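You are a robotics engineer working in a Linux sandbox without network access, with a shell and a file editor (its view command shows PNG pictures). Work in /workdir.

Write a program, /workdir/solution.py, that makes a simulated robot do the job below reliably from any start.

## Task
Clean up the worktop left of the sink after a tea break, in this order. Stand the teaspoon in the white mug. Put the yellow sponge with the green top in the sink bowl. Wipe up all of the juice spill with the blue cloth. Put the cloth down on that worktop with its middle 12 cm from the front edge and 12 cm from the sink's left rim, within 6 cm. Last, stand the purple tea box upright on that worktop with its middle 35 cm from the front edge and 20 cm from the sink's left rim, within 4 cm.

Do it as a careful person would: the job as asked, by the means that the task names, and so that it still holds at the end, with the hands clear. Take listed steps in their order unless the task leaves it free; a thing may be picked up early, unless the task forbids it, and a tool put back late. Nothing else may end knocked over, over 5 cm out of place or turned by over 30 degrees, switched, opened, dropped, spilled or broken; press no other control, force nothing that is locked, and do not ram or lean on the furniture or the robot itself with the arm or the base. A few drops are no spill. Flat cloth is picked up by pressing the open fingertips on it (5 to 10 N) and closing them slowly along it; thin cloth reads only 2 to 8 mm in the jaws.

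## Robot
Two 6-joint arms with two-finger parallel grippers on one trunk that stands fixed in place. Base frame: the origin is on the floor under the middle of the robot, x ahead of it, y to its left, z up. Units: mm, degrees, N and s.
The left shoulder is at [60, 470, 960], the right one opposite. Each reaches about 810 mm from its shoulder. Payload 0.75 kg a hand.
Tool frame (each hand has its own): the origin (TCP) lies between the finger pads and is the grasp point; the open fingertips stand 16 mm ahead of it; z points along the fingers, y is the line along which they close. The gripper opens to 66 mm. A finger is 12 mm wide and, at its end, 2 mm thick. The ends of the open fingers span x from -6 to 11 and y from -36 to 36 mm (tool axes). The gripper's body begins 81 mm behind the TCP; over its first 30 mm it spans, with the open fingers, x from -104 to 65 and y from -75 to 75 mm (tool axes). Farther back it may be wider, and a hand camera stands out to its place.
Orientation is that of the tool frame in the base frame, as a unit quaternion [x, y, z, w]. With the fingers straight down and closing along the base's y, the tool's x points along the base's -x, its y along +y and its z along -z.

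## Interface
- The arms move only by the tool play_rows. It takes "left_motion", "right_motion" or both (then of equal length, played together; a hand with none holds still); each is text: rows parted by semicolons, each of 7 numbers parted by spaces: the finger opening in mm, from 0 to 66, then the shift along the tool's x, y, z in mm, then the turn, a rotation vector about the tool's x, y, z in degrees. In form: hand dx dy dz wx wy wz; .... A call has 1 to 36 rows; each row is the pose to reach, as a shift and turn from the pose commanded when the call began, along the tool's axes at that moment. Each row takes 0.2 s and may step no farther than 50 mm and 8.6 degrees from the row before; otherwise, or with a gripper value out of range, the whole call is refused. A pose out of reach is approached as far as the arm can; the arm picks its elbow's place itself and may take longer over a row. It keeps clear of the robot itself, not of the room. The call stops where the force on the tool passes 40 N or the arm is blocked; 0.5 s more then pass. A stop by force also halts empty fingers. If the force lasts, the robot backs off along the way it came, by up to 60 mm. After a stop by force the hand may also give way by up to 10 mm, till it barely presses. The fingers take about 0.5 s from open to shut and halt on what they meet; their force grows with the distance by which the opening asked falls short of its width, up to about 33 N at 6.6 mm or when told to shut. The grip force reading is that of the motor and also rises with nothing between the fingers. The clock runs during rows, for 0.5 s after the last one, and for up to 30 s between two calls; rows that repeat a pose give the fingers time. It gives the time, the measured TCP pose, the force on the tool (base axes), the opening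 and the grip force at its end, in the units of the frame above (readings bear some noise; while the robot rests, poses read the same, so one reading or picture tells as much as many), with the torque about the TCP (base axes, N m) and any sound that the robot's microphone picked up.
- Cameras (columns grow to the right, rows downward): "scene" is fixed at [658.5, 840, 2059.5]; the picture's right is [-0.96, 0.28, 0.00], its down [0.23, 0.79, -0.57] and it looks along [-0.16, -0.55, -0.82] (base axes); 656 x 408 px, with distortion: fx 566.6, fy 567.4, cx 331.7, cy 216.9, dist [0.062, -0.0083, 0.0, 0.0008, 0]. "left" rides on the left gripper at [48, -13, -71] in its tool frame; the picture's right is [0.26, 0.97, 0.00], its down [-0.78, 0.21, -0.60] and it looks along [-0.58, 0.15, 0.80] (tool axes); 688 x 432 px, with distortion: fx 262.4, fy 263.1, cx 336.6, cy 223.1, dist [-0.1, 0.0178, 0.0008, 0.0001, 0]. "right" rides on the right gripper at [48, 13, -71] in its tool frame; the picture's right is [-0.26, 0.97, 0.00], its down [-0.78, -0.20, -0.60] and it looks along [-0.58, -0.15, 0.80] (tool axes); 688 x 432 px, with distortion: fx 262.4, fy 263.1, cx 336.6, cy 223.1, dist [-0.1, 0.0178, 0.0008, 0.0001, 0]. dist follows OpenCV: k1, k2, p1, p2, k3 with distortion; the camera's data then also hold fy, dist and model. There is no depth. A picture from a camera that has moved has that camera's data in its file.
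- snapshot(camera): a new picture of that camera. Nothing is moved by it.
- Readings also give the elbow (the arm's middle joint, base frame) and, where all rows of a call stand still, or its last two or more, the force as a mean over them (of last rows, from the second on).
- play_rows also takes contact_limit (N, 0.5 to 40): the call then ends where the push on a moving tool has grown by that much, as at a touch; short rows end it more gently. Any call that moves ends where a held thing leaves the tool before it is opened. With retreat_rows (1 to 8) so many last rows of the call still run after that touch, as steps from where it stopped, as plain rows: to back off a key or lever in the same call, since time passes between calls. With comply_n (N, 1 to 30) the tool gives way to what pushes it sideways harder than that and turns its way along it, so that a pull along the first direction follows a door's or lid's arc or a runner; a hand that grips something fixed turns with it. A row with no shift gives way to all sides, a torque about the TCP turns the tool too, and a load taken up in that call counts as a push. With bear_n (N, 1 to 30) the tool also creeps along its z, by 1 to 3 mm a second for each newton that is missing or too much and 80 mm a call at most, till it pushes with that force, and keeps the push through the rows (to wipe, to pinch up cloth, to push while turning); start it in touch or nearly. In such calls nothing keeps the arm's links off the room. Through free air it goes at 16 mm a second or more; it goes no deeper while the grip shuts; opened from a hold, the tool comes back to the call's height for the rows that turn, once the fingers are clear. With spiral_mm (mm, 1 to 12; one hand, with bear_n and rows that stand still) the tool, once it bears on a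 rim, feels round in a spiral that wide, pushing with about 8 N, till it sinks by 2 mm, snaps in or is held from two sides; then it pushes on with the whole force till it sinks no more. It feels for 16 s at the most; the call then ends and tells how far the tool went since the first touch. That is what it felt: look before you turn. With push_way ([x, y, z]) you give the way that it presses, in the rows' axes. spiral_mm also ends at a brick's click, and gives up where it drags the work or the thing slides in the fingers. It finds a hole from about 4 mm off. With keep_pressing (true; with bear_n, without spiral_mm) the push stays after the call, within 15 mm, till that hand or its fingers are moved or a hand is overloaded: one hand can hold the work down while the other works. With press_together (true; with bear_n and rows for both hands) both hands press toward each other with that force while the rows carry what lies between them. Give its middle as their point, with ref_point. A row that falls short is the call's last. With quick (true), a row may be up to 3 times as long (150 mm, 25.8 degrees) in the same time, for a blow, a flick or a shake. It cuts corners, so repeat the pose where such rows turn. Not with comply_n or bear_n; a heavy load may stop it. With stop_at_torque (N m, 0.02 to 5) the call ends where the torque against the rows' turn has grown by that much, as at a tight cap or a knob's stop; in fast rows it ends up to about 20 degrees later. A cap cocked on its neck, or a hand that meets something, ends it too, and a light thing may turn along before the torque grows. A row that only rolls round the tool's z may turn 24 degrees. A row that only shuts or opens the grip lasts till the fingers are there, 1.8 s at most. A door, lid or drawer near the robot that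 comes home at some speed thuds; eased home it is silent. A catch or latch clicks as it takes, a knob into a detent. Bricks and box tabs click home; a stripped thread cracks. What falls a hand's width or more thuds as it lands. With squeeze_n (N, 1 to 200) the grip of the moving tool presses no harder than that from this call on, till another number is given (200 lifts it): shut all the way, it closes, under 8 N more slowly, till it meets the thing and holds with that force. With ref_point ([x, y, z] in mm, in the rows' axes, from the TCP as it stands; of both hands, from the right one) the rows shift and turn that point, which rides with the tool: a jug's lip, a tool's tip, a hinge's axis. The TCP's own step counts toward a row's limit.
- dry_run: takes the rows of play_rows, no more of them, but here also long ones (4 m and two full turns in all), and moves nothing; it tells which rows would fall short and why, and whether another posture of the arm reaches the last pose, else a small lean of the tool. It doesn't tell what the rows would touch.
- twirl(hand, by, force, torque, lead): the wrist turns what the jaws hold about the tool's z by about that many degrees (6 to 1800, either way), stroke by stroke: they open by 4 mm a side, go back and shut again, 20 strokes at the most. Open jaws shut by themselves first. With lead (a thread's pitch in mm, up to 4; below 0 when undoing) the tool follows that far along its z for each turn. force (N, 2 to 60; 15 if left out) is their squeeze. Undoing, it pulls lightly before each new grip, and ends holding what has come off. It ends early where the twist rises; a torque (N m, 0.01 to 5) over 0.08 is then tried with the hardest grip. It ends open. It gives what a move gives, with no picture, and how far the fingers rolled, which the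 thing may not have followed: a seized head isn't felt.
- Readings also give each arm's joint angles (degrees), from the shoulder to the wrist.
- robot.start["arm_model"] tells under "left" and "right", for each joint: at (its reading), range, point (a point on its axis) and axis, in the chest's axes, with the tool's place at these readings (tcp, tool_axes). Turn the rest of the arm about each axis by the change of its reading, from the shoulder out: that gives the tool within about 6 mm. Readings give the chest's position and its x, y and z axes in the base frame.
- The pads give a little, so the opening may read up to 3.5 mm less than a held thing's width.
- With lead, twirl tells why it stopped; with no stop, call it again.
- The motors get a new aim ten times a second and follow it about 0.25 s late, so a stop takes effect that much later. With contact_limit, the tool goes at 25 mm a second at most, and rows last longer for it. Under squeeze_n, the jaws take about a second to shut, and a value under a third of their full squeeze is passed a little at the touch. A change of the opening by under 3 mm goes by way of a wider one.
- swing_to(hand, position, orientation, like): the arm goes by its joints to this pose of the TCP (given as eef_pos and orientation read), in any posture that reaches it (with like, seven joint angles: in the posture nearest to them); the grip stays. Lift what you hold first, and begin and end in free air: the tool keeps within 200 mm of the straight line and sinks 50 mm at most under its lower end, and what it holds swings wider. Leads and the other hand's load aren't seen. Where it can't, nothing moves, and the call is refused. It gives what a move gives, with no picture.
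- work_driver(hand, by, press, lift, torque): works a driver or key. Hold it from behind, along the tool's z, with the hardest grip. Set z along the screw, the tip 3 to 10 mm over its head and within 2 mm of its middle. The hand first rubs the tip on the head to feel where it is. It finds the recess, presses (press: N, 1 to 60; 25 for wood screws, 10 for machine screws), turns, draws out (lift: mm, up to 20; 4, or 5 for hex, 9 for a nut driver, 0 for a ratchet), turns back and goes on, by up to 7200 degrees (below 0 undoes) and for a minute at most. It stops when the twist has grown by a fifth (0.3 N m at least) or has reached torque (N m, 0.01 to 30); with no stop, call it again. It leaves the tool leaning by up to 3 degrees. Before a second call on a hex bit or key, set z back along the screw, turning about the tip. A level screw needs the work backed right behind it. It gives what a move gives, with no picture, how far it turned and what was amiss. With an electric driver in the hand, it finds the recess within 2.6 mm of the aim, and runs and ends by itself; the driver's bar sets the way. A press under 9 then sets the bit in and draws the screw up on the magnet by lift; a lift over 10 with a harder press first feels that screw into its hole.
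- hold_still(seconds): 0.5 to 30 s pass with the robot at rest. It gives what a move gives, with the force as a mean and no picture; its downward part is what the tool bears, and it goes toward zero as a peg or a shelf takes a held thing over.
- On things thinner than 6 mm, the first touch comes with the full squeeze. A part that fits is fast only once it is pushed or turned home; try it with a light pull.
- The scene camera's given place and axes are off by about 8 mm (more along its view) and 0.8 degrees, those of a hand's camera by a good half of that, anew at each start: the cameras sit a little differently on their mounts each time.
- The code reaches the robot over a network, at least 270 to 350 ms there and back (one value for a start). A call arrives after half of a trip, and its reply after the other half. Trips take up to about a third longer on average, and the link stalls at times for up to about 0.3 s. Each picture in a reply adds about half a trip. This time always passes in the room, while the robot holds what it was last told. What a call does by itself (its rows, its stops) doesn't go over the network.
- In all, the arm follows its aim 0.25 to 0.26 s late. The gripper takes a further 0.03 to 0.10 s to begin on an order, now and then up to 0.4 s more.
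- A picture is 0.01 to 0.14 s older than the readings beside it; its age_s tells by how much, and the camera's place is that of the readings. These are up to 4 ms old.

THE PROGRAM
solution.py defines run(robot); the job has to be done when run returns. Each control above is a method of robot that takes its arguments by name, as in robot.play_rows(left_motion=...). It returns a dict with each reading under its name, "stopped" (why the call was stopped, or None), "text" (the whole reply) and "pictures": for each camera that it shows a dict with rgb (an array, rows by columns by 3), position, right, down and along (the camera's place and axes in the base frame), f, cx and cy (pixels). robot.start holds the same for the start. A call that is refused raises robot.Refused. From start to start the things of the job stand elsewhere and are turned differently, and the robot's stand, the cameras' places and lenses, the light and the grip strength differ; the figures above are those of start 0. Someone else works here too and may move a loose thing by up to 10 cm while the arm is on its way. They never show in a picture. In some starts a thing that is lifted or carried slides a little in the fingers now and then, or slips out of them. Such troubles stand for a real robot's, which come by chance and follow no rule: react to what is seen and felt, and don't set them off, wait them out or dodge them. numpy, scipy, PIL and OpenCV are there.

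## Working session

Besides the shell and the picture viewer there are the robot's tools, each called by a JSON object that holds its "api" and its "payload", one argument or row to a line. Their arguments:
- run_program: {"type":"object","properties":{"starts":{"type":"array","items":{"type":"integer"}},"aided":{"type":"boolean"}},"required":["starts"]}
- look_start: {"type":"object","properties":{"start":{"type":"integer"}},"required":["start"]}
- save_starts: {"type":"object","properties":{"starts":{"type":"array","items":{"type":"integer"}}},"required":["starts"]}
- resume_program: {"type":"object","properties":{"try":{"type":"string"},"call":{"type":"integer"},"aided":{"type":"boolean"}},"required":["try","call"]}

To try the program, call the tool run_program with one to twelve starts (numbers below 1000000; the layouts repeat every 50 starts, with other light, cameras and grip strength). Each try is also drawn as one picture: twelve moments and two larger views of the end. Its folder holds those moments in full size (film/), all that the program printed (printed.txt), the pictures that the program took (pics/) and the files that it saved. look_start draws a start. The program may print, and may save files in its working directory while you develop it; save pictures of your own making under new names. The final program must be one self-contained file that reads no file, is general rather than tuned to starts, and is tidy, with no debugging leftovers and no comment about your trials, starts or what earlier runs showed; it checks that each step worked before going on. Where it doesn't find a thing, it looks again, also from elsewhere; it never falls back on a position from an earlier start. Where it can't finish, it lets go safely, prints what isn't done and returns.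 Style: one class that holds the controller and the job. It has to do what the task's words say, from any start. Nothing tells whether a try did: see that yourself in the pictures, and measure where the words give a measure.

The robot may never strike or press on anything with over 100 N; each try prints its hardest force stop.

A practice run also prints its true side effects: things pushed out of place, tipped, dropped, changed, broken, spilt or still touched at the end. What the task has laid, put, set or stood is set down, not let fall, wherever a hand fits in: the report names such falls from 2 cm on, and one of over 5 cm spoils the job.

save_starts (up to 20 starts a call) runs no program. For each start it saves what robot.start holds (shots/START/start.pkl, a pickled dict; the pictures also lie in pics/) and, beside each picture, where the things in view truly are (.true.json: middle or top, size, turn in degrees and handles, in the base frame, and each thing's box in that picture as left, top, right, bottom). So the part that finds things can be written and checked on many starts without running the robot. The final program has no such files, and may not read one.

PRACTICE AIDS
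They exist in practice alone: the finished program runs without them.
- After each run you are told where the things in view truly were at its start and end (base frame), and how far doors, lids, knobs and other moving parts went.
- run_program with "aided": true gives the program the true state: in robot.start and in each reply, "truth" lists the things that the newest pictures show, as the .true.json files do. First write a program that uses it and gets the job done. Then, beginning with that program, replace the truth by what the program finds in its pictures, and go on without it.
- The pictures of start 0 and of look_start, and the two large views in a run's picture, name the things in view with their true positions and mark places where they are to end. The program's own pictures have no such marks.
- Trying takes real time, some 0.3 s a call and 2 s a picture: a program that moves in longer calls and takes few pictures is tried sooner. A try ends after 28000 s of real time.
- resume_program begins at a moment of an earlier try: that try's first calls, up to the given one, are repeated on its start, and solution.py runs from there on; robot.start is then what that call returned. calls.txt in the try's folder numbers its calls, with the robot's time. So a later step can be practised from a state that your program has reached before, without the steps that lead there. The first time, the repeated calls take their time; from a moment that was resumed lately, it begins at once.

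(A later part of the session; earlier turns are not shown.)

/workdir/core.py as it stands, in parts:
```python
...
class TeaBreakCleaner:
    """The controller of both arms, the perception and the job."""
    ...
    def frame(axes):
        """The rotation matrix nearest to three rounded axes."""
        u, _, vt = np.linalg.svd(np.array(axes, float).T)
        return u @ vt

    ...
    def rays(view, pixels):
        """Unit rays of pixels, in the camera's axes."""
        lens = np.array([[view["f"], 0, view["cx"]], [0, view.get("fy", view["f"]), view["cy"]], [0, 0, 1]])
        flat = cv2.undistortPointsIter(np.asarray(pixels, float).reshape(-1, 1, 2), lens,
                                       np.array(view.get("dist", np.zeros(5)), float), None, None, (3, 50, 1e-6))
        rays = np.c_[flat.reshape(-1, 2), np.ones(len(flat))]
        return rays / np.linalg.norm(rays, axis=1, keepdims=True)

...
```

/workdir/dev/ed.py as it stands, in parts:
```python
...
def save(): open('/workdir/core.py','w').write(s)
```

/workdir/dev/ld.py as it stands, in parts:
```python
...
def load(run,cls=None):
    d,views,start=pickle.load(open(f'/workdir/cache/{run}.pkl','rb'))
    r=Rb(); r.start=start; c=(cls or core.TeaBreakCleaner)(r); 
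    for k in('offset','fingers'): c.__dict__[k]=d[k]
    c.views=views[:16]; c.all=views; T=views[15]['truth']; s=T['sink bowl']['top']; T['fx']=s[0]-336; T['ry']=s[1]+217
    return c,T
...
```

```bash
cd /workdir && sed -n 820,1200p core.py
```

```text
    def holds(self, hand):
        return self.width(hand) > GRIPS[self.load[hand]["name"]].least

    def take(self, hand, name, points, foot):
        """Notes what the shut fingers hold and where it came from."""
        place, turn = self.pose(hand)
        self.load[hand] = dict(name=name, points=(points - place) @ turn, foot=(foot - place) @ turn,
                               turn=turn, home=foot)
        if not self.holds(hand):
            raise Mishap(f"the fingers have missed the {name}")
        self.places.pop(name, None)

    def let_go(self, hand, opening=66.0):
        self.load.pop(hand, None)
        self.grip(hand, opening, 2, squeeze_n=200)

    def grasps(self, name, pose):
        """Ways to grip a thing, as (cost, turn, places)."""
        options, axis = [], self.heading(pose[3])
        if name == "spoon":
            for flip, along, lean, side, skew in product((0, 180), (86, 78), range(-30, 41, 10), range(-35, 36, 7),
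                                                         (0, -10, 10)):
                turn = self.turn(side * axis) @ self.attitude(pose[3] + flip + skew, lean, pose[3] + skew)
                cost = 0.1 * abs(lean - 10) + 0.01 * min(lean, 0) ** 2 + 0.015 * side ** 2 + 0.4 * abs(skew)
                cost += 0.6 * (86 - along) + (0 if flip else 3)
                options.append((cost, turn, pose[:3] - along * axis - turn @ FINGERTIP + 0.1 * abs(side) * UP))
        elif name == "sponge":
            for flip, lean, along in product((0, 180), range(-40, 41, 5), (0, -12, 12)):
                turn = self.attitude(pose[3] + flip, lean)
                cost = 0.003 * lean ** 2 + 0.2 * abs(along)
                options.append((cost, turn, pose[:3] + along * axis + (5 + 0.05 * abs(lean)) * UP - turn @ FINGERTIP))
        else:
            for flip, lean in product((0, 180), range(20, 60, 4)):
                turn = self.attitude(pose[3] + flip, lean)
                options.append((0.04 * (lean - 48) ** 2, turn, pose[:3] + 58 * UP))
        return [(cost, turn, [place, place + (GRIPS[name].hover + 14) * UP]) for cost, turn, place in options]

    def plan_grasp(self, hand, name):
        options = self.grasps(name, self.where(name))
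        return self.choose(hand, options, self.obstacles(hand, name), opening=GRIPS[name].opening)

    def approach(self, hand, name):
        """Comes nearer to a thing look by look, till the fingers are just over it; gives the place to grip it."""
        def planned():
            grasp = self.plan_grasp(hand, name)
            if grasp is None:
                raise Mishap(f"the {hand} hand cannot get at the {name}")
            return grasp[1:]

        for _ in range(4):
            before = self.where(name)
            middle = np.concatenate(self.placed(self.shapes[name][-1][1], before)).mean(0)
            found = self.locate(name, [self.behold(hand, middle, planned()[0], 115)], before)
            if found is None:
                found = self.locate(name, self.look_round(hand, middle), before)
            if found is None:
                raise Mishap(f"the {name} has left its place")
            self.places[name] = found
            if np.linalg.norm(found[:2] - before[:2]) > 25:
                continue
            turn, (place, above) = planned()
            self.opening[hand] = GRIPS[name].opening
            self.travel(hand, above, turn, 25, self.posture(hand, place, turn))
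            self.settle(hand, place + GRIPS[name].hover * UP)
            view = self.glance(hand)
            proofs = [self.evidence(view, name)]
            closer = self.refine(name, found, [view], proofs)
            shift = self.placed([(place - found[:3]) @ self.turn(found[3] * UP)], closer)[0] - place
            agreement = self.support(name, closer, [view], proofs)[1]
            note(name, 'found', found, 'closer', closer - found, agreement, 'shift', shift @ turn)
            if agreement > 0.5 and np.linalg.norm(shift) < 12 and abs(shift @ turn[:, 1]) < 5:
                return place + 0.5 * (shift @ turn[:, 1]) * turn[:, 1] * [1, 1, 0]
            self.rise(hand, 40)
            self.opening[hand] = 66.0
        raise Mishap(f"the {name} does not stay in its place")

    def pick(self, hand, name):
        """Grips a thing and lifts it a little."""
        place, grip = self.approach(hand, name), GRIPS[name]
        above = place + (grip.hover - 4) * UP
        self.move(hand, above, rest=1)
        if name == "spoon":
            # The handle is flat, so the fingertips shut along the worktop.
            aim = self.press(hand, above, place[2] - 10)
            if aim is not None:
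                self.grip(hand, 15.0)
                self.move(hand, aim - 3 * UP, rest=1, pressing=True)
        elif name == "tea box":
            # The open fingers are barely wider than the box, so they feel their way past its rim.
            for aside in (-2.5, 2.5, -5, 5, 0):
                if self.press(hand, above, above[2] - 14) is None:
                    break
                note('box blocked', self.pose(hand)[0] - above)
                above = place + (grip.hover - 2) * UP + aside * self.attitudes[hand][:, 1]
                self.rise(hand, 22)
                self.settle(hand, above)
            else:
                raise Mishap("the fingers do not get past the rim of the tea box")
        if name != "spoon":
            self.move(hand, np.r_[above[:2], place[2]], step=6, rest=1)
        self.grip(hand, 0.0, 2 if name == "spoon" else 6, squeeze_n=grip.squeeze)
        note(name, 'gripped', (self.pose(hand)[0] - place) @ self.attitudes[hand], self.width(hand))
        if name == "sponge":
            self.shapes[name] = SPONGE_ON_ITS_SIDE if self.width(hand) < 36 else THINGS[name]
        pose = self.where(name)
        self.take(hand, name, np.concatenate(self.placed(self.shapes[name][0][1], pose)), pose[:3])
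        self.rise(hand, 32, step=10)

    def look_round(self, hand, place):
        """Views of a place and its surroundings from three sides."""
        bearing = self.bearing(hand, place)
        return [self.behold(hand, place, self.attitude(bearing + by, 25, bearing), 200) for by in (-50, 0, 50)]

    def lower_load(self, hand, goal, tilts=(0,), slack=0.0, along=None):
        """Carries the load to a place, if need be turned to lie `along` a heading, and lowers it till it bears."""
        load, bearing = self.load[hand], self.bearing(hand, goal)
        hover, facing = GRIPS[load["name"]].hover, self.angle(load["turn"][:, 1]) - 90
        shifts = [0 * UP] + [part * slack * self.heading(way) for way in range(0, 360, 45) for part in (0.5, 1)]
        options = []
        for spin, tilt in product(range(-165, 166, 15), tilts):
            turn = (self.turn(tilt * self.heading(bearing - 90)) @ self.turn((bearing + spin - facing) * UP)
                    @ load["turn"])
            cost = 0.02 * abs(spin) + 0.3 * abs(tilt)
            cost += 0 if along is None else 30 * np.sin(np.radians(bearing + spin - along)) ** 2
            for shift in shifts:
                place = goal + shift - turn @ load["foot"]
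                options.append((cost + 0.3 * np.linalg.norm(shift), turn, [place, place + (hover + 14) * UP]))
        choice = self.choose(hand, options, self.obstacles(hand), 25, opening=66)
        if choice is None:
            raise Mishap(f"there is no room to set the {load['name']} down")
        _, turn, (place, _) = choice
        self.travel(hand, place + 32 * UP, turn, 22, self.posture(hand, place, turn))
        self.move(hand, place + 21 * UP, step=8, rest=1)
        aim = self.press(hand, place + 21 * UP, place[2] - 12)
        note('set down', load['name'], choice[0], place, aim, self.pose(hand)[0], self.width(hand))

    def set_down(self, hand, goal, **choices):
        """Leaves the load at a place and takes the hand away from it."""
        name = self.load[hand]["name"]
        self.lower_load(hand, goal, **choices)
        self.let_go(hand)
        if name == "cloth":
            self.move(hand, self.pose(hand)[0] - 30 * self.attitudes[hand][:, 2] + 10 * UP, step=10)
        self.rise(hand, GRIPS[name].hover + 14, step=10)
        if name == "sponge":
            self.shed_sponge(hand)

    def shed_sponge(self, hand):
        """Makes sure that the sponge does not cling to a fingertip, while it cannot yet fall from it."""
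        place, turn = self.pose(hand)[0], self.attitudes[hand]

        def clings(side):
            self.move(hand, place + 12 * side * turn[:, 1], turn, step=12, rest=1)
            view = self.look(hand)
            tip = self.project(view, FINGERTIP + [0, 33 * side, 0], self.true_mount(hand, self.offset[hand]))
            pixels = np.argwhere(np.isin(self.colours(view), [GREEN, YELLOW]))[:, ::-1]
            note('clings', side, (np.linalg.norm(pixels - tip, axis=1) < 18).sum())
            return (np.linalg.norm(pixels - tip, axis=1) < 18).sum() > 15

        for _ in range(6):
            if not (clings(1) or clings(-1)):
                return
            self.move(hand, place - 14 * UP, turn, step=12)
            for opening in (36.0, 66.0, 36.0, 66.0):
                self.grip(hand, opening)
            self.move(hand, place - 33 * UP, turn, step=8)
            for by in (25, -25, 0):
                self.move(hand, place - 33 * UP, turn @ self.turn(by * UP))
            self.move(hand, place, turn, step=10)

    def recover(self):
        """Puts back what the hands still hold, and raises them."""
        self.state = self.robot.hold_still(seconds=2)
        for hand in HANDS:
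            try:
                if hand in self.load and self.holds(hand):
                    self.rise(hand, 25)
                    self.set_down(hand, self.load[hand]["home"], tilts=(0, 10, 20), slack=40)
                self.let_go(hand)
                self.rise(hand, min(self.top + 170 - self.pose(hand)[0][2], 60))
                self.rise(hand, self.top + 170 - self.pose(hand)[0][2])
            except (Mishap, self.robot.Refused) as error:
                print("while clearing the hands:", error)

    # ----------------------------------------------------------------------- job

    def plan_insertion(self, hand):
        """How to hold the spoon over the mug, bowl down, and where it then touches the mug's floor."""
        load, mug = self.load[hand], self.where("mug")
        bowl = load["foot"] + 7 * load["turn"][2]
        way = (bowl - [3, 0, 12]) * [1, 0, 1]
        end = bowl * [1, 0, 1] + 23 * way / np.linalg.norm(way)
        options = []
        for spin, slope, inward in product(range(-75, 76, 15), (66, 72, 78, 84), (8, 14)):
            heading, lean = self.bearing(hand, mug) + spin, slope - np.degrees(np.arctan2(way[2], abs(way[0])))
            turn = self.attitude(heading + (0 if way[0] > 0 else 180), lean, heading)
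            place = mug[:3] - inward * self.heading(heading) + 8 * UP - turn @ end
            if lean < 96:
                options.append((0.03 * abs(spin + 20) + 0.1 * abs(slope - 72), turn,
                                [place + height * UP for height in (0, 60, 120)]))
        choice = self.choose(hand, options, self.obstacles(hand), loaded=False)
        if choice is None or choice[0] > 30:
            load["home"] = load["home"] - 70 * self.heading(self.bearing(hand, load["home"]))
            raise Mishap("the spoon has to be gripped anew to go into the mug")
        note('insertion', choice[0])
        return choice[1], choice[2][0]

    def insert_spoon(self, hand):
        for _ in range(3):
            mug, (turn, place) = self.where("mug"), self.plan_insertion(hand)
            self.travel(hand, place + 120 * UP, turn, 30, self.posture(hand, place, turn))
            self.settle(hand, place + 105 * UP)
            self.look(hand)
            self.watch(mug[:3] + 60 * UP, self.spot(190, 0, 210))
            if self.where("mug") is mug:
                break
        self.move(hand, place + 21 * UP, step=12, rest=1)
        aim = self.press(hand, place + 21 * UP, place[2], lag=3)
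        note('spoon down', aim, self.pose(hand)[0] - place)
        self.look(hand), self.look("right")
        self.let_go(hand, 30.0)
        self.move(hand, self.pose(hand)[0] - 45 * turn[:, 2] + 10 * UP, step=15)
        self.opening[hand] = 66.0
        self.rise(hand, 60, step=25)

    def stand_spoon(self):
        hand = "left"
        self.where("mug")
        self.park("right")
        self.pick(hand, "spoon")
        self.look(hand)
        self.insert_spoon(hand)
        self.wanted.remove("spoon")
        self.park("right")
        self.look_round(hand, self.where("mug")[:3] + 110 * UP)

    def sink_sponge(self):
        if self.plan_grasp("right", "sponge") is None:
            self.park("right")
            self.pick("left", "sponge")
            between = self.spot(80, 0) * [1, 0, 1] + [0, 50, 0]
            self.set_down("left", between, slack=50, along=self.bearing("right", between))
            self.places["sponge"] = np.r_[self.pose("left")[0][:2], self.top, self.angle(self.attitudes["left"][:, 0])]
        self.park("left")
        self.pick("right", "sponge")
        goal = self.spot(self.sink + 155, -160, -138)
        walls = [self.spot(*np.meshgrid(depths, lefts, (-200, 0))).reshape(-1, 3)
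                 for depths, lefts in (((0, self.sink + 40), (-600, 0)), ((0, 600), (-55, 0)))]
        self.walls = [ConvexHull(wall).equations for wall in walls]
        self.set_down("right", goal, tilts=(0, 6, 12, 18), slack=30)
        view = self.behold("right", goal, self.attitude(self.bearing("right", goal), 20), 230)
        self.walls = []
        shown = self.share([view], [GREEN, YELLOW], goal[2] + 20 - self.top) > 0.5
        area = (shown & (np.linalg.norm(GRID[..., :2] - goal[:2], axis=2) < 150)).sum() * CELL ** 2
        note('sponge area', area)
        if not 1500 < area < 14000:
            raise Mishap("the sponge is not to be seen in the sink")
        self.wanted.remove("sponge")

    def pinch_cloth(self, hand):
        """Presses the open fingertips on the cloth's middle, closes them along it and lifts it."""
        for _ in range(3):
            if self.cloth is None:
                raise Mishap("the cloth is not to be seen")
            middle = self.cloth.mean(0)
            bearing = self.bearing(hand, middle)
            view = self.behold(hand, middle + 30 * self.heading(bearing), self.attitude(bearing, 40), 170)
            self.cloth = self.find_cloth([view])
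            if self.cloth is None:
                self.cloth = self.find_cloth([view] + self.look_round(hand, middle))
            if self.cloth is not None and np.linalg.norm(self.cloth.mean(0) - middle) < 20:
                break
        else:
            raise Mishap("the cloth does not stay in its place")
        options = []
        for inward, spin in product(range(0, 71, 10), (-5, -20, 10, -40, 30)):
            turn = self.attitude(bearing + spin, 45)
            place = middle - inward * self.heading(bearing) + 8 * UP - turn @ [8, 0, 16]
            options.append((0.15 * inward + 0.1 * abs(spin), turn, [place, place + 30 * UP]))
        choice = self.choose(hand, options, self.obstacles(hand, "cloth"), opening=66)
        if choice is None:
            raise Mishap(f"the {hand} hand cannot get at the cloth")
        _, turn, (place, above) = choice
        self.travel(hand, above, turn, 25, self.posture(hand, place, turn))
        self.move(hand, place + 10 * UP, step=8, rest=1)
        aim = self.press(hand, place + 10 * UP, place[2] - 20, lag=13)
        note('cloth', middle, place, aim, self.pose(hand)[0])
        for opening in (55.0, 44.0, 33.0, 22.0, 11.0, 0.0):
            self.grip(hand, opening, squeeze_n=200)
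        note('cloth width', self.width(hand))
        self.take(hand, "cloth", 0.85 * self.cloth[::9] + 0.15 * middle, middle)
        self.cloth = None
        self.rise(hand, 55)

    def wipe_spill(self):
        hand = "left"
        self.park("right")
        self.pinch_cloth(hand)
        for _ in range(4):
            middle = self.spill.mean(0)
            bearing = self.bearing(hand, middle)
            options = []
            for spin, lean, margin, inward in product(range(-60, 61, 15), (47, 41), (35, 20, 5), (0, 10, 20, 30)):
                turn = self.attitude(bearing + spin, lean)
                axes = self.turn((bearing + spin) * UP)
                (near, right, _), (far, left, _) = np.percentile((self.spill - middle) @ axes, (0, 100), axis=0)
                lanes = (near + far) / 2 + np.array([0, 0, -0.25, -0.25, 0.25, 0.25]) * (far - near)
                ends = np.array([right - margin, left + margin])[[0, 1, 1, 0, 0, 1]]
                tips = np.c_[np.minimum(lanes, lanes.max() - inward), ends, np.full(6, 15)]
                cost = 0.05 * abs(spin) + 0.3 * (47 - lean) + 0.3 * (35 - margin) + 0.3 * inward
                options.append((cost, turn, middle + tips @ axes.T - turn @ [8, 0, 16]))
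            choice = self.choose(hand, options, self.obstacles(hand))
            if choice is None:
                raise Mishap("the cloth cannot get at the spill")
            _, turn, places = choice
            self.travel(hand, self.lifted(hand, places[0], turn, places[0][2] + 40), turn, step=25)
            self.move(hand, places[0] + 12 * UP, step=10, rest=1)
            aim = self.press(hand, places[0] + 12 * UP, places[0][2] - 25, lag=9)
            if aim is None:
                raise Mishap("the cloth does not meet the worktop")
            note('wipe', choice[0], aim - places[0], self.pose(hand)[0])
            for place in places[1:]:
                self.move(hand, place + aim - places[0], step=12, pressing=True)
            self.rise(hand, 50)
            self.travel(hand, self.pose(hand)[0] - 170 * self.heading(bearing) + 90 * UP, turn, step=25)
            views = [self.watch(middle, self.spot(*stand)) for stand in ((120, -70, 220), (250, -80, 190))]
            left, seen = self.find_juice(views)
            note('juice left', len(left), 'seen', (self.read(seen, self.spill) > 0.6).mean())
            self.spill = left
            self.park("right")
            if len(self.spill) < 3:
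                return
        raise Mishap("some juice is left")

    def lay_cloth(self):
        hand, goal = "left", self.spot(*CLOTH_GOAL)
        if hand not in self.load:
            self.pinch_cloth(hand)
        self.set_down(hand, goal, tilts=(0, -15, -30), slack=30)
        self.cloth = self.find_cloth(self.look_round(hand, goal))
        note('cloth at', self.cloth is None or self.cloth.mean(0) - goal)
        if self.cloth is None or np.linalg.norm(self.cloth.mean(0) - goal) > 45:
            raise Mishap("the cloth does not lie at its place")

    def stand_box(self):
        hand, goal = "left", self.spot(*BOX_GOAL)
        self.pick(hand, "tea box")
        self.set_down(hand, goal, slack=16)
        view = self.behold(hand, goal + 77 * UP, self.attitude(self.bearing(hand, goal), 40))
        pose = self.locate("tea box", [view], np.r_[goal, 0])
        note('box at', pose, goal)
        if pose is None or np.linalg.norm(pose[:3] - goal) > 28:
            raise Mishap("the tea box does not stand at its place")
        self.places["tea box"] = pose

    def run(self):
        steps = {"stand the teaspoon in the mug": self.stand_spoon, "put the sponge in the sink": self.sink_sponge,
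                 "wipe up the juice": self.wipe_spill, "put the cloth down": self.lay_cloth,
                 "stand the tea box at its place": self.stand_box}
        undone, known = [], False
        for words, step in steps.items():
            for self.attempt in range(ATTEMPTS):
                try:
                    if not known:
                        self.take_stock()
                    known = True
                    step()
                    break
                except (Mishap, self.robot.Refused) as error:
                    print(f"{words}: {error}")
                    known = False
                    self.recover()
            else:
                undone.append(words)
        for hand in HANDS:
            self.park(hand)
        print("Not done: " + "; ".join(undone) if undone else "The job is done.")


def run(robot):
    TeaBreakCleaner(robot).run()
```

```bash
cd /workdir && cat dev/mock.py && cat dev/mk.sh && cat dev/tail.py && cat dev/ed.py && cat dev/lay.py
```

```text
# kinematic mock: python3 mock.py first last [jitter]
import sys,io,contextlib,time; sys.path[:0]=['/workdir','/workdir/dev']
import core,pickle,numpy as np; from core import *; from lay import layout
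np.set_printoptions(precision=0,suppress=True,linewidth=200)
N=[]; core.note=lambda *a:N.append(a)
class R:
    class Refused(Exception): pass
    def hold_still(s,**k): return s.start
START=pickle.load(open('/workdir/shots/0/start.pkl','rb'))
MUGS={5:(139,433,88),10:(152,444,124),14:(250,470,0),16:(160,450,150),17:(162,508,168)}
class M(TeaBreakCleaner):
    def __init__(s,n,seed=None):
        r=R(); r.start=START; s.q={h:np.array(START[h+'_joint angles'])[JOINTS] for h in HANDS}; super().__init__(r)
        fx,ry,P,T=layout(n); s.corner=np.array([fx,ry,850.]); s.worktop=np.eye(3); s.sink=116
        C=np.array(T['sponge']['corners']); P['sponge'][3]=s.angle(max([C[1]-C[0],C[2]-C[1]],key=lambda v:np.linalg.norm(v[:2])))
        if 'mug' not in P: m=MUGS[n]; P['mug']=np.array([fx+m[0],ry+m[1],850,m[2]])
        if seed is not None:
            g=np.random.default_rng(seed*100+n)
            for h in HANDS: s.offset[h][:6]=g.normal(0,[1,.3,.3,2,2,2])
            for k in P:
                for _ in range(50):
                    p=P[k]+np.r_[g.uniform(-30,30,2),0,g.uniform(0,360)]; pts=np.concatenate(s.placed(THINGS[k][0][1],p))
                    O=[ConvexHull(x).equations for o in P if o!=k for x in s.placed(THINGS[o][0][1],P[o])]
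                    if s.clearance(pts,O)>12 and pts[:,0].min()>fx-12: P[k]=p; break
        s.T=P; s.P0={k:v.copy() for k,v in P.items()}
        xy=GRID[...,:2]-[fx,ry]; s.tc=GRID[(abs(xy[...,0]-54)<52)&(abs(xy[...,1]+103)<105)]+850*UP
        s.ts=GRID[np.hypot((xy[...,0]-311)/38,(xy[...,1]-138)/50)<1]+850*UP; s.W={}; s.rows=0; s.tag=''; s.pos=[]
    def warn(s,k,v):
        import inspect; st=[f.function for f in inspect.stack(0)[2:7]]; k=k+'@'+'<'.join(x[:9] for x in st if x not in('move','run','<module>','<listcomp>'))[:40]; s.W[k]=min(s.W.get(k,1e9),round(v))
    def motors(s,h,pose=None): return s.q[h]
    def width(s,h): return s.opening[h] or {'spoon':7.4,'sponge':55,'cloth':9,'tea box':60}[s.tag]
    def pick(s,h,n): s.tag=n; super().pick(h,n)
    def pinch_cloth(s,h): s.tag='cloth'; super().pinch_cloth(h)
    def play(s,h,path,rest=0,**o):
        if not len(path): return
        Q=np.r_[[s.q[h]],path]; s.rows+=len(path); p,t=s.chain(h,Q+s.offset[h][:6])[:2]; lo,hi=s.model[h]['range'].T
        if np.linalg.norm(np.diff(p,axis=0),axis=1).max()>46 or np.linalg.norm(s.turn_vector(t[1:]@t[:-1].transpose(0,2,1)),axis=1).max()>8: s.warn('ROW',0)
        m=np.minimum(Q-lo,hi-Q).min()
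        if m<1: s.warn('limit',m)
        if Q[:,2].min()<36: s.warn('elbow',Q[:,2].min())
        if np.abs(Q[:,4]).min()<6 or np.ptp(np.sign(Q[:,4])): s.warn('wrist',np.abs(Q[:,4]).min())
        B=s.body(h,Q); Bh=(p[:,None]+HAND@t.transpose(0,2,1)).reshape(-1,3); over=lambda B:(B[:,0]>s.corner[0])&((B[:,1]>s.corner[1]-55)|(B[:,0]<s.corner[0]+150))
        for X,lim in((B,846),(Bh,858)):
            if over(X).any() and X[over(X),2].min()<lim and s.tag!='cloth': s.warn('top',X[over(X),2].min()-850)
        if B[:,0].min()<150: s.warn('trunk',B[:,0].min()) if (Bh[:,0]<150).any() else 0
        for k,v in s.T.items():
            X=Bh if k==s.tag or (k,s.tag)==('mug','spoon') and p[:,2].min()<1065 and np.ptp(p[:,:2],axis=0).max()<50 else B
            d=s.clearance(X,[ConvexHull(x).equations for x in s.placed(THINGS[k][0][1],v)])
            if d<5: s.warn('hit '+k,d)
        if h in s.load and s.tag=='tea box':
            tl=np.degrees(np.arccos((t[:,2]@s.load[h]['turn'][2]).clip(-1,1))).max()
            if tl>4: s.warn('tilt',-tl)
        s.q[h]=s.aim[h]=Q[-1]
    def press(s,h,place,lowest,lag=4):
        if s.tag=='tea box' and h not in s.load: return None
        a=np.r_[place[:2],lowest+{3:0,4:11,13:20,9:22}[lag]]; s.move(h,a); return a
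    def take(s,h,n,pts,foot):
        s.yaw0=s.T.pop(n)[3] if n!='cloth' else 0; super().take(h,n,pts,foot); s.pos.append(f'{n[:3]}{h[0]}:ln{np.degrees(np.arccos(-s.attitudes[h][2,2])):.0f},e{s.q[h][2]:.0f}')
    def let_go(s,h,opening=66.):
        if h in s.load:
            L=s.load[h]; p,t=s.pose(h); f=p+t@L['foot']
            if L['name']=='cloth': s.tc=(p+L['points']@t.T)*[1,1,0]+850*UP
            elif abs(f[2]-850)<15: s.T[L['name']]=np.r_[f[:2],850,s.yaw0+s.angle((t@L['turn'].T)[:,0])]
            if L['name'] in('cloth','tea box'): s.pos.append('d%.0f'%np.linalg.norm((f-s.spot(*(CLOTH_GOAL if L['name']=='cloth' else BOX_GOAL)))[:2]))
        super().let_go(h,opening)
    def look(s,h): return {'hand':h}
    def glance(s,h): return s.look(h)
    def colours(s,v): return np.zeros((4,4))
    def project(s,*a): return np.zeros(2)
    def locate(s,n,v,near=None): return s.T.get(n)
    def evidence(s,*a): pass
    def refine(s,n,p,*a): return p
    def support(s,*a): return 1,1
    def spoon_stands(s,*a): return 'spoon' not in s.T
    def sponge_in_sink(s,*a): return 'sponge' not in s.T
    def share(s,*a): return np.linalg.norm(GRID[...,:2]-s.spot(270,-160)[:2],axis=2)<40
    def find_cloth(s,v): return s.tc
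    def find_juice(s,v): return s.ts[:0],np.ones(GRID.shape[:2])*2
    def take_stock(s):
        s.tag=''; s.survey(); s.places=dict(s.T); s.cloth,s.spill=s.tc,s.ts
if __name__=='__main__':
  for seed in ([None] if len(sys.argv)<4 else map(int,sys.argv[3].split(','))):
    for n in range(int(sys.argv[1]),int(sys.argv[2])+1):
        m=M(n,seed); f=io.StringIO(); t=time.time()
        try:
            with contextlib.redirect_stdout(f): m.run()
        except Mishap as e: print('CRASH',e)
        msg=list(dict.fromkeys(l.split(': ',1)[-1][:45] for l in f.getvalue().split('\n') if l and l!='The job is done.'))
        if seed is None or m.W or msg: print(n,seed or '',' '.join(m.pos) if seed is None else '',m.W or '',msg or '','%.0fs'%(time.time()-t))
#!/bin/sh
cd /workdir; cat core.py dev/tail.py $1 > solution.py; python3 -c "import solution"


import pickle, time, traceback
np.set_printoptions(precision=1,suppress=True,linewidth=200)
NOTES=[]
def note(*a):
    NOTES.append(str(len(LOG)-1)+' '+' '.join('%.2f'%x if isinstance(x,(float,np.floating)) else str(x) for x in a))
class Logged:
    def __init__(s,robot):
        global LOG
        s.r=robot; s.start=robot.start; s.Refused=robot.Refused; LOG=s.log=[('start',{},robot.start)]; s.truth={}; s.take(robot.start)
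    def take(s,r):
        for t in r.get('truth') or []: s.truth[t['name']]=t
    def __getattr__(s,n):
        f=getattr(s.r,n)
        def g(**k):
            r=f(**k); s.log.append((n,k,r)); s.take(r)
            if n!='snapshot':
                extra=[l[:200] for l in r['text'].split('\n') if not l.startswith(('time_s','left_','right_','chest')) and 'joints allow' not in l]
                if extra: note('t',r['time_s'],extra)
            return r
        return g
def run(robot):
    r=Logged(robot); c=TeaBreakCleaner(r)
    try: experiment(c,r) if 'experiment' in globals() else c.run()
    except Exception: note(traceback.format_exc()); print('CRASH',traceback.format_exc()[-300:])
    finally:
        pickle.dump(r.log,open('log.pkl','wb')); open('notes.txt','w').write('\n'.join(NOTES)+'\n')
        pickle.dump({k:v for k,v in c.__dict__.items() if k not in('robot','views','state') and not callable(v)},open('ctl.pkl','wb'))
s=open('/workdir/core.py').read()
def rep(a,b,n=1):
    global s
    assert s.count(a)>=1,('missing',a)
    assert n==0 or s.count(a)==n,('count',s.count(a),a)
    s=s.replace(a,b)
def between(a,b,new):
    global s
    i=s.index(a); j=s.index(b,i) if b else len(s); s=s[:i]+new+s[j:]
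def save(): open('/workdir/core.py','w').write(s)
import pickle,numpy as np,json,glob
def layout(s):
    T={}
    for f in glob.glob(f'/workdir/shots/{s}/pics/*.true.json'):
        d=json.load(open(f)); d=d if isinstance(d,list) else d.get('things',d)
        for t in d: T[t['name']]=t
    sk=T['sink bowl']['top']; fx,ry=sk[0]-336,sk[1]+217
    P={k:np.r_[T[n].get('centre',T[n].get('top'))[:2],850,T[n].get('yaw',0)] for k,n in (('spoon','teaspoon'),('mug','mug white'),('sponge','sponge'),('tea box','tea box')) if n in T}
    return fx,ry,P,T
if __name__=='__main__':
  for s in range(20):
    fx,ry,P,T=layout(s)
    print(s,'%.0f %.0f'%(fx,ry),' | '.join('%s %.0f %.0f %.0f'%(n[:5],p[0]-fx,p[1]-ry,p[3]) for n,p in P.items()))
  print({k:v for k,v in T['sponge'].items()}); print([(n,np.round(np.array(t.get('centre',t.get('top')))-[fx,ry,850]).tolist(),t.get('size')) for n,t in T.items()])
```

View /workdir/start0/pics/000_scene.png

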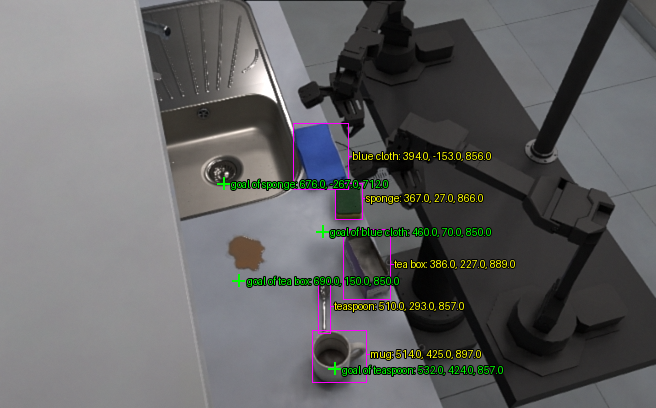

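```bash
cd /workdir && python3 dev/lay.py && nproc && free -g && ls runs | tail -30
```

```text
0 340 -50 spoon 170 343 -106 | mug 192 474 177 | spong 27 77 0 | tea b 46 277 94
1 290 -50 spoon 201 229 -6 | mug 298 466 -108 | spong 99 88 0 | tea b 31 266 89
2 339 -50 spoon 205 275 60 | mug 346 411 76 | spong 82 112 0 | tea b 84 278 95
3 339 -50 spoon 148 228 80 | mug 255 353 13 | spong 52 130 0 | tea b 32 279 -93
4 290 -100 spoon 200 287 6 | mug 244 418 -65 | spong 92 102 0 | tea b 37 275 -68
5 289 -100 spoon 209 324 158 | spong 63 68 0 | tea b 43 253 111
6 290 -50 spoon 224 235 -101 | mug 193 470 169 | spong 36 137 0 | tea b 29 266 -78
7 339 -50 spoon 138 133 -113 | mug 326 427 76 | spong 40 149 0 | tea b 107 251 0
8 340 -50 spoon 184 236 88 | mug 281 371 108 | spong 59 146 0 | tea b 73 281 170
9 290 -100 spoon 194 205 -174 | mug 211 391 -20 | spong 133 105 0 | tea b 50 270 -90
10 289 -50 spoon 250 307 -17 | spong 49 84 0 | tea b 48 270 -90
11 289 -100 spoon 146 203 -130 | mug 252 400 -4 | spong 134 61 0 | tea b 36 270 -90
12 289 -100 spoon 225 114 -90 | mug 313 370 -61 | spong 99 164 0 | tea b 94 276 174
13 289 -100 spoon 183 271 -111 | mug 238 466 -66 | spong 131 80 0 | tea b 47 281 -106
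14 290 -50 spoon 190 326 -147 | spong 94 79 0 | tea b 53 283 108
15 290 -100 spoon 121 275 97 | mug 275 440 21 | spong 60 122 0 | tea b 37 270 -90
16 290 -100 spoon 211 320 -73 | spong 100 111 0 | tea b 51 273 -147
17 290 -100 spoon 178 204 -173 | spong 99 90 0 | tea b 39 247 -109
18 289 -100 spoon 285 257 -139 | spong 62 120 0 | tea b 68 280 -67
19 289 -100 spoon 189 205 -106 | mug 93 404 21 | spong 158 79 0 | tea b 61 207 -127
{'name': 'sponge', 'centre': [447.0, -21.0, 866.0], 'corners': [[495.0, 4.0, 853.0], [405.0, 13.0, 853.0], [399.0, -46.0, 853.0], [488.0, -56.0, 867.0]], 'top_z': 882.0, 'box': [113, 142, 195, 186]}
[('teaspoon', [189.0, 205.0, 7.0], [140.0, 29.0, 14.0]), ('mug white', [93.0, 404.0, 7.0], [51.0, 51.0]), ('sponge', [158.0, 79.0, 16.0], None), ('sink bowl', [336.0, -217.0, -138.0], [270.0, 320.0]), ('blue cloth', [55.0, -103.0, 6.0], None), ('left worktop', [349.0, 630.0, 0.0], [1220.0, 690.0]), ('tea box', [61.0, 207.0, 39.0], [140.0, 66.0, 78.0]), ('mug', [110.0, 410.0, 47.0], [116.0, 78.0, 95.0])]
2
               total        used        free      shared  buff/cache   available
Mem:               3           0           3           0           0           3
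Swap:              0           0           0
007_start1
008_start2
009_start2
010_start1
011_start1
012_start0
012_start11
012_start12
012_start15
012_start17
012_start19
012_start3
012_start4
012_start5
012_start6
012_start7
012_start9
013_start0
014_start1
014_start2
014_start3
014_start4
014_start5
014_start6
015_start10
015_start5
016_start17
016_start5
017_start17
017_start5
```

```bash
cd /workdir && cat > /tmp/a.py <<'E'
import sys; sys.path[:0]=['/workdir','/workdir/dev']
import pickle,numpy as np; from core import *
S=pickle.load(open('shots/0/start.pkl','rb'))
v=S['pictures']['scene']
A=TeaBreakCleaner.frame([v['right'],v['down'],v['along']])
np.set_printoptions(precision=0,suppress=True)
print(S['arm_model']['left']['point'])
for z in (860,880,893,910):
  for name,p in dict(far_front=(363,47),far_back=(465,20),near_front=(493,405),pole=(541,152),lbase=(538,327),rbase=(395,62),poletop=(611,0)).items():
    r=A@TeaBreakCleaner.rays(v,[p])[0]; e=np.array(v['position']); print(z,name,e+r*(z-e[2])/r[2],end='; ')
  print()
E
python3 /tmp/a.py; python3 - <<'E'
from PIL import Image
im=Image.open('/workdir/shots/4/pics/000_scene.png').resize((1312,816),Image.LANCZOS)
import numpy as np
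a=(255*(np.array(im)/255)**0.55).astype('uint8'); Image.fromarray(a).save('/workdir/v/a.jpg')
E
```

```text
[[60.0, 470.0, -48.0], [60.0, 470.0, 0.0], [60.0, 470.0, 0.0], [109.7, 411.5, 296.1], [238.5, 260.2, 318.7], [302.9, 184.5, 330.0], [301.9, 185.4, 225.2]]
860 far_front [ 144. -572.  860.]; 860 far_back [-225. -604.  860.]; 860 near_front [238. 589. 860.]; 860 pole [-191.   -8.  860.]; 860 lbase [ 65. 459. 860.]; 860 rbase [  69. -475.  860.]; 860 poletop [-735. -556.  860.]; 
880 far_front [ 153. -548.  880.]; 880 far_back [-210. -580.  880.]; 880 near_front [245. 594. 880.]; 880 pole [-177.    6.  880.]; 880 lbase [ 75. 465. 880.]; 880 rbase [  79. -453.  880.]; 880 poletop [-712. -533.  880.]; 
893 far_front [ 158. -533.  893.]; 893 far_back [-200. -565.  893.]; 893 near_front [249. 596. 893.]; 893 pole [-168.   15.  893.]; 893 lbase [ 81. 469. 893.]; 893 rbase [  85. -439.  893.]; 893 poletop [-697. -518.  893.]; 
910 far_front [ 165. -513.  910.]; 910 far_back [-188. -544.  910.]; 910 near_front [255. 600. 910.]; 910 pole [-156.   27.  910.]; 910 lbase [ 90. 475. 910.]; 910 rbase [  94. -420.  910.]; 910 poletop [-677. -498.  910.]; 
```

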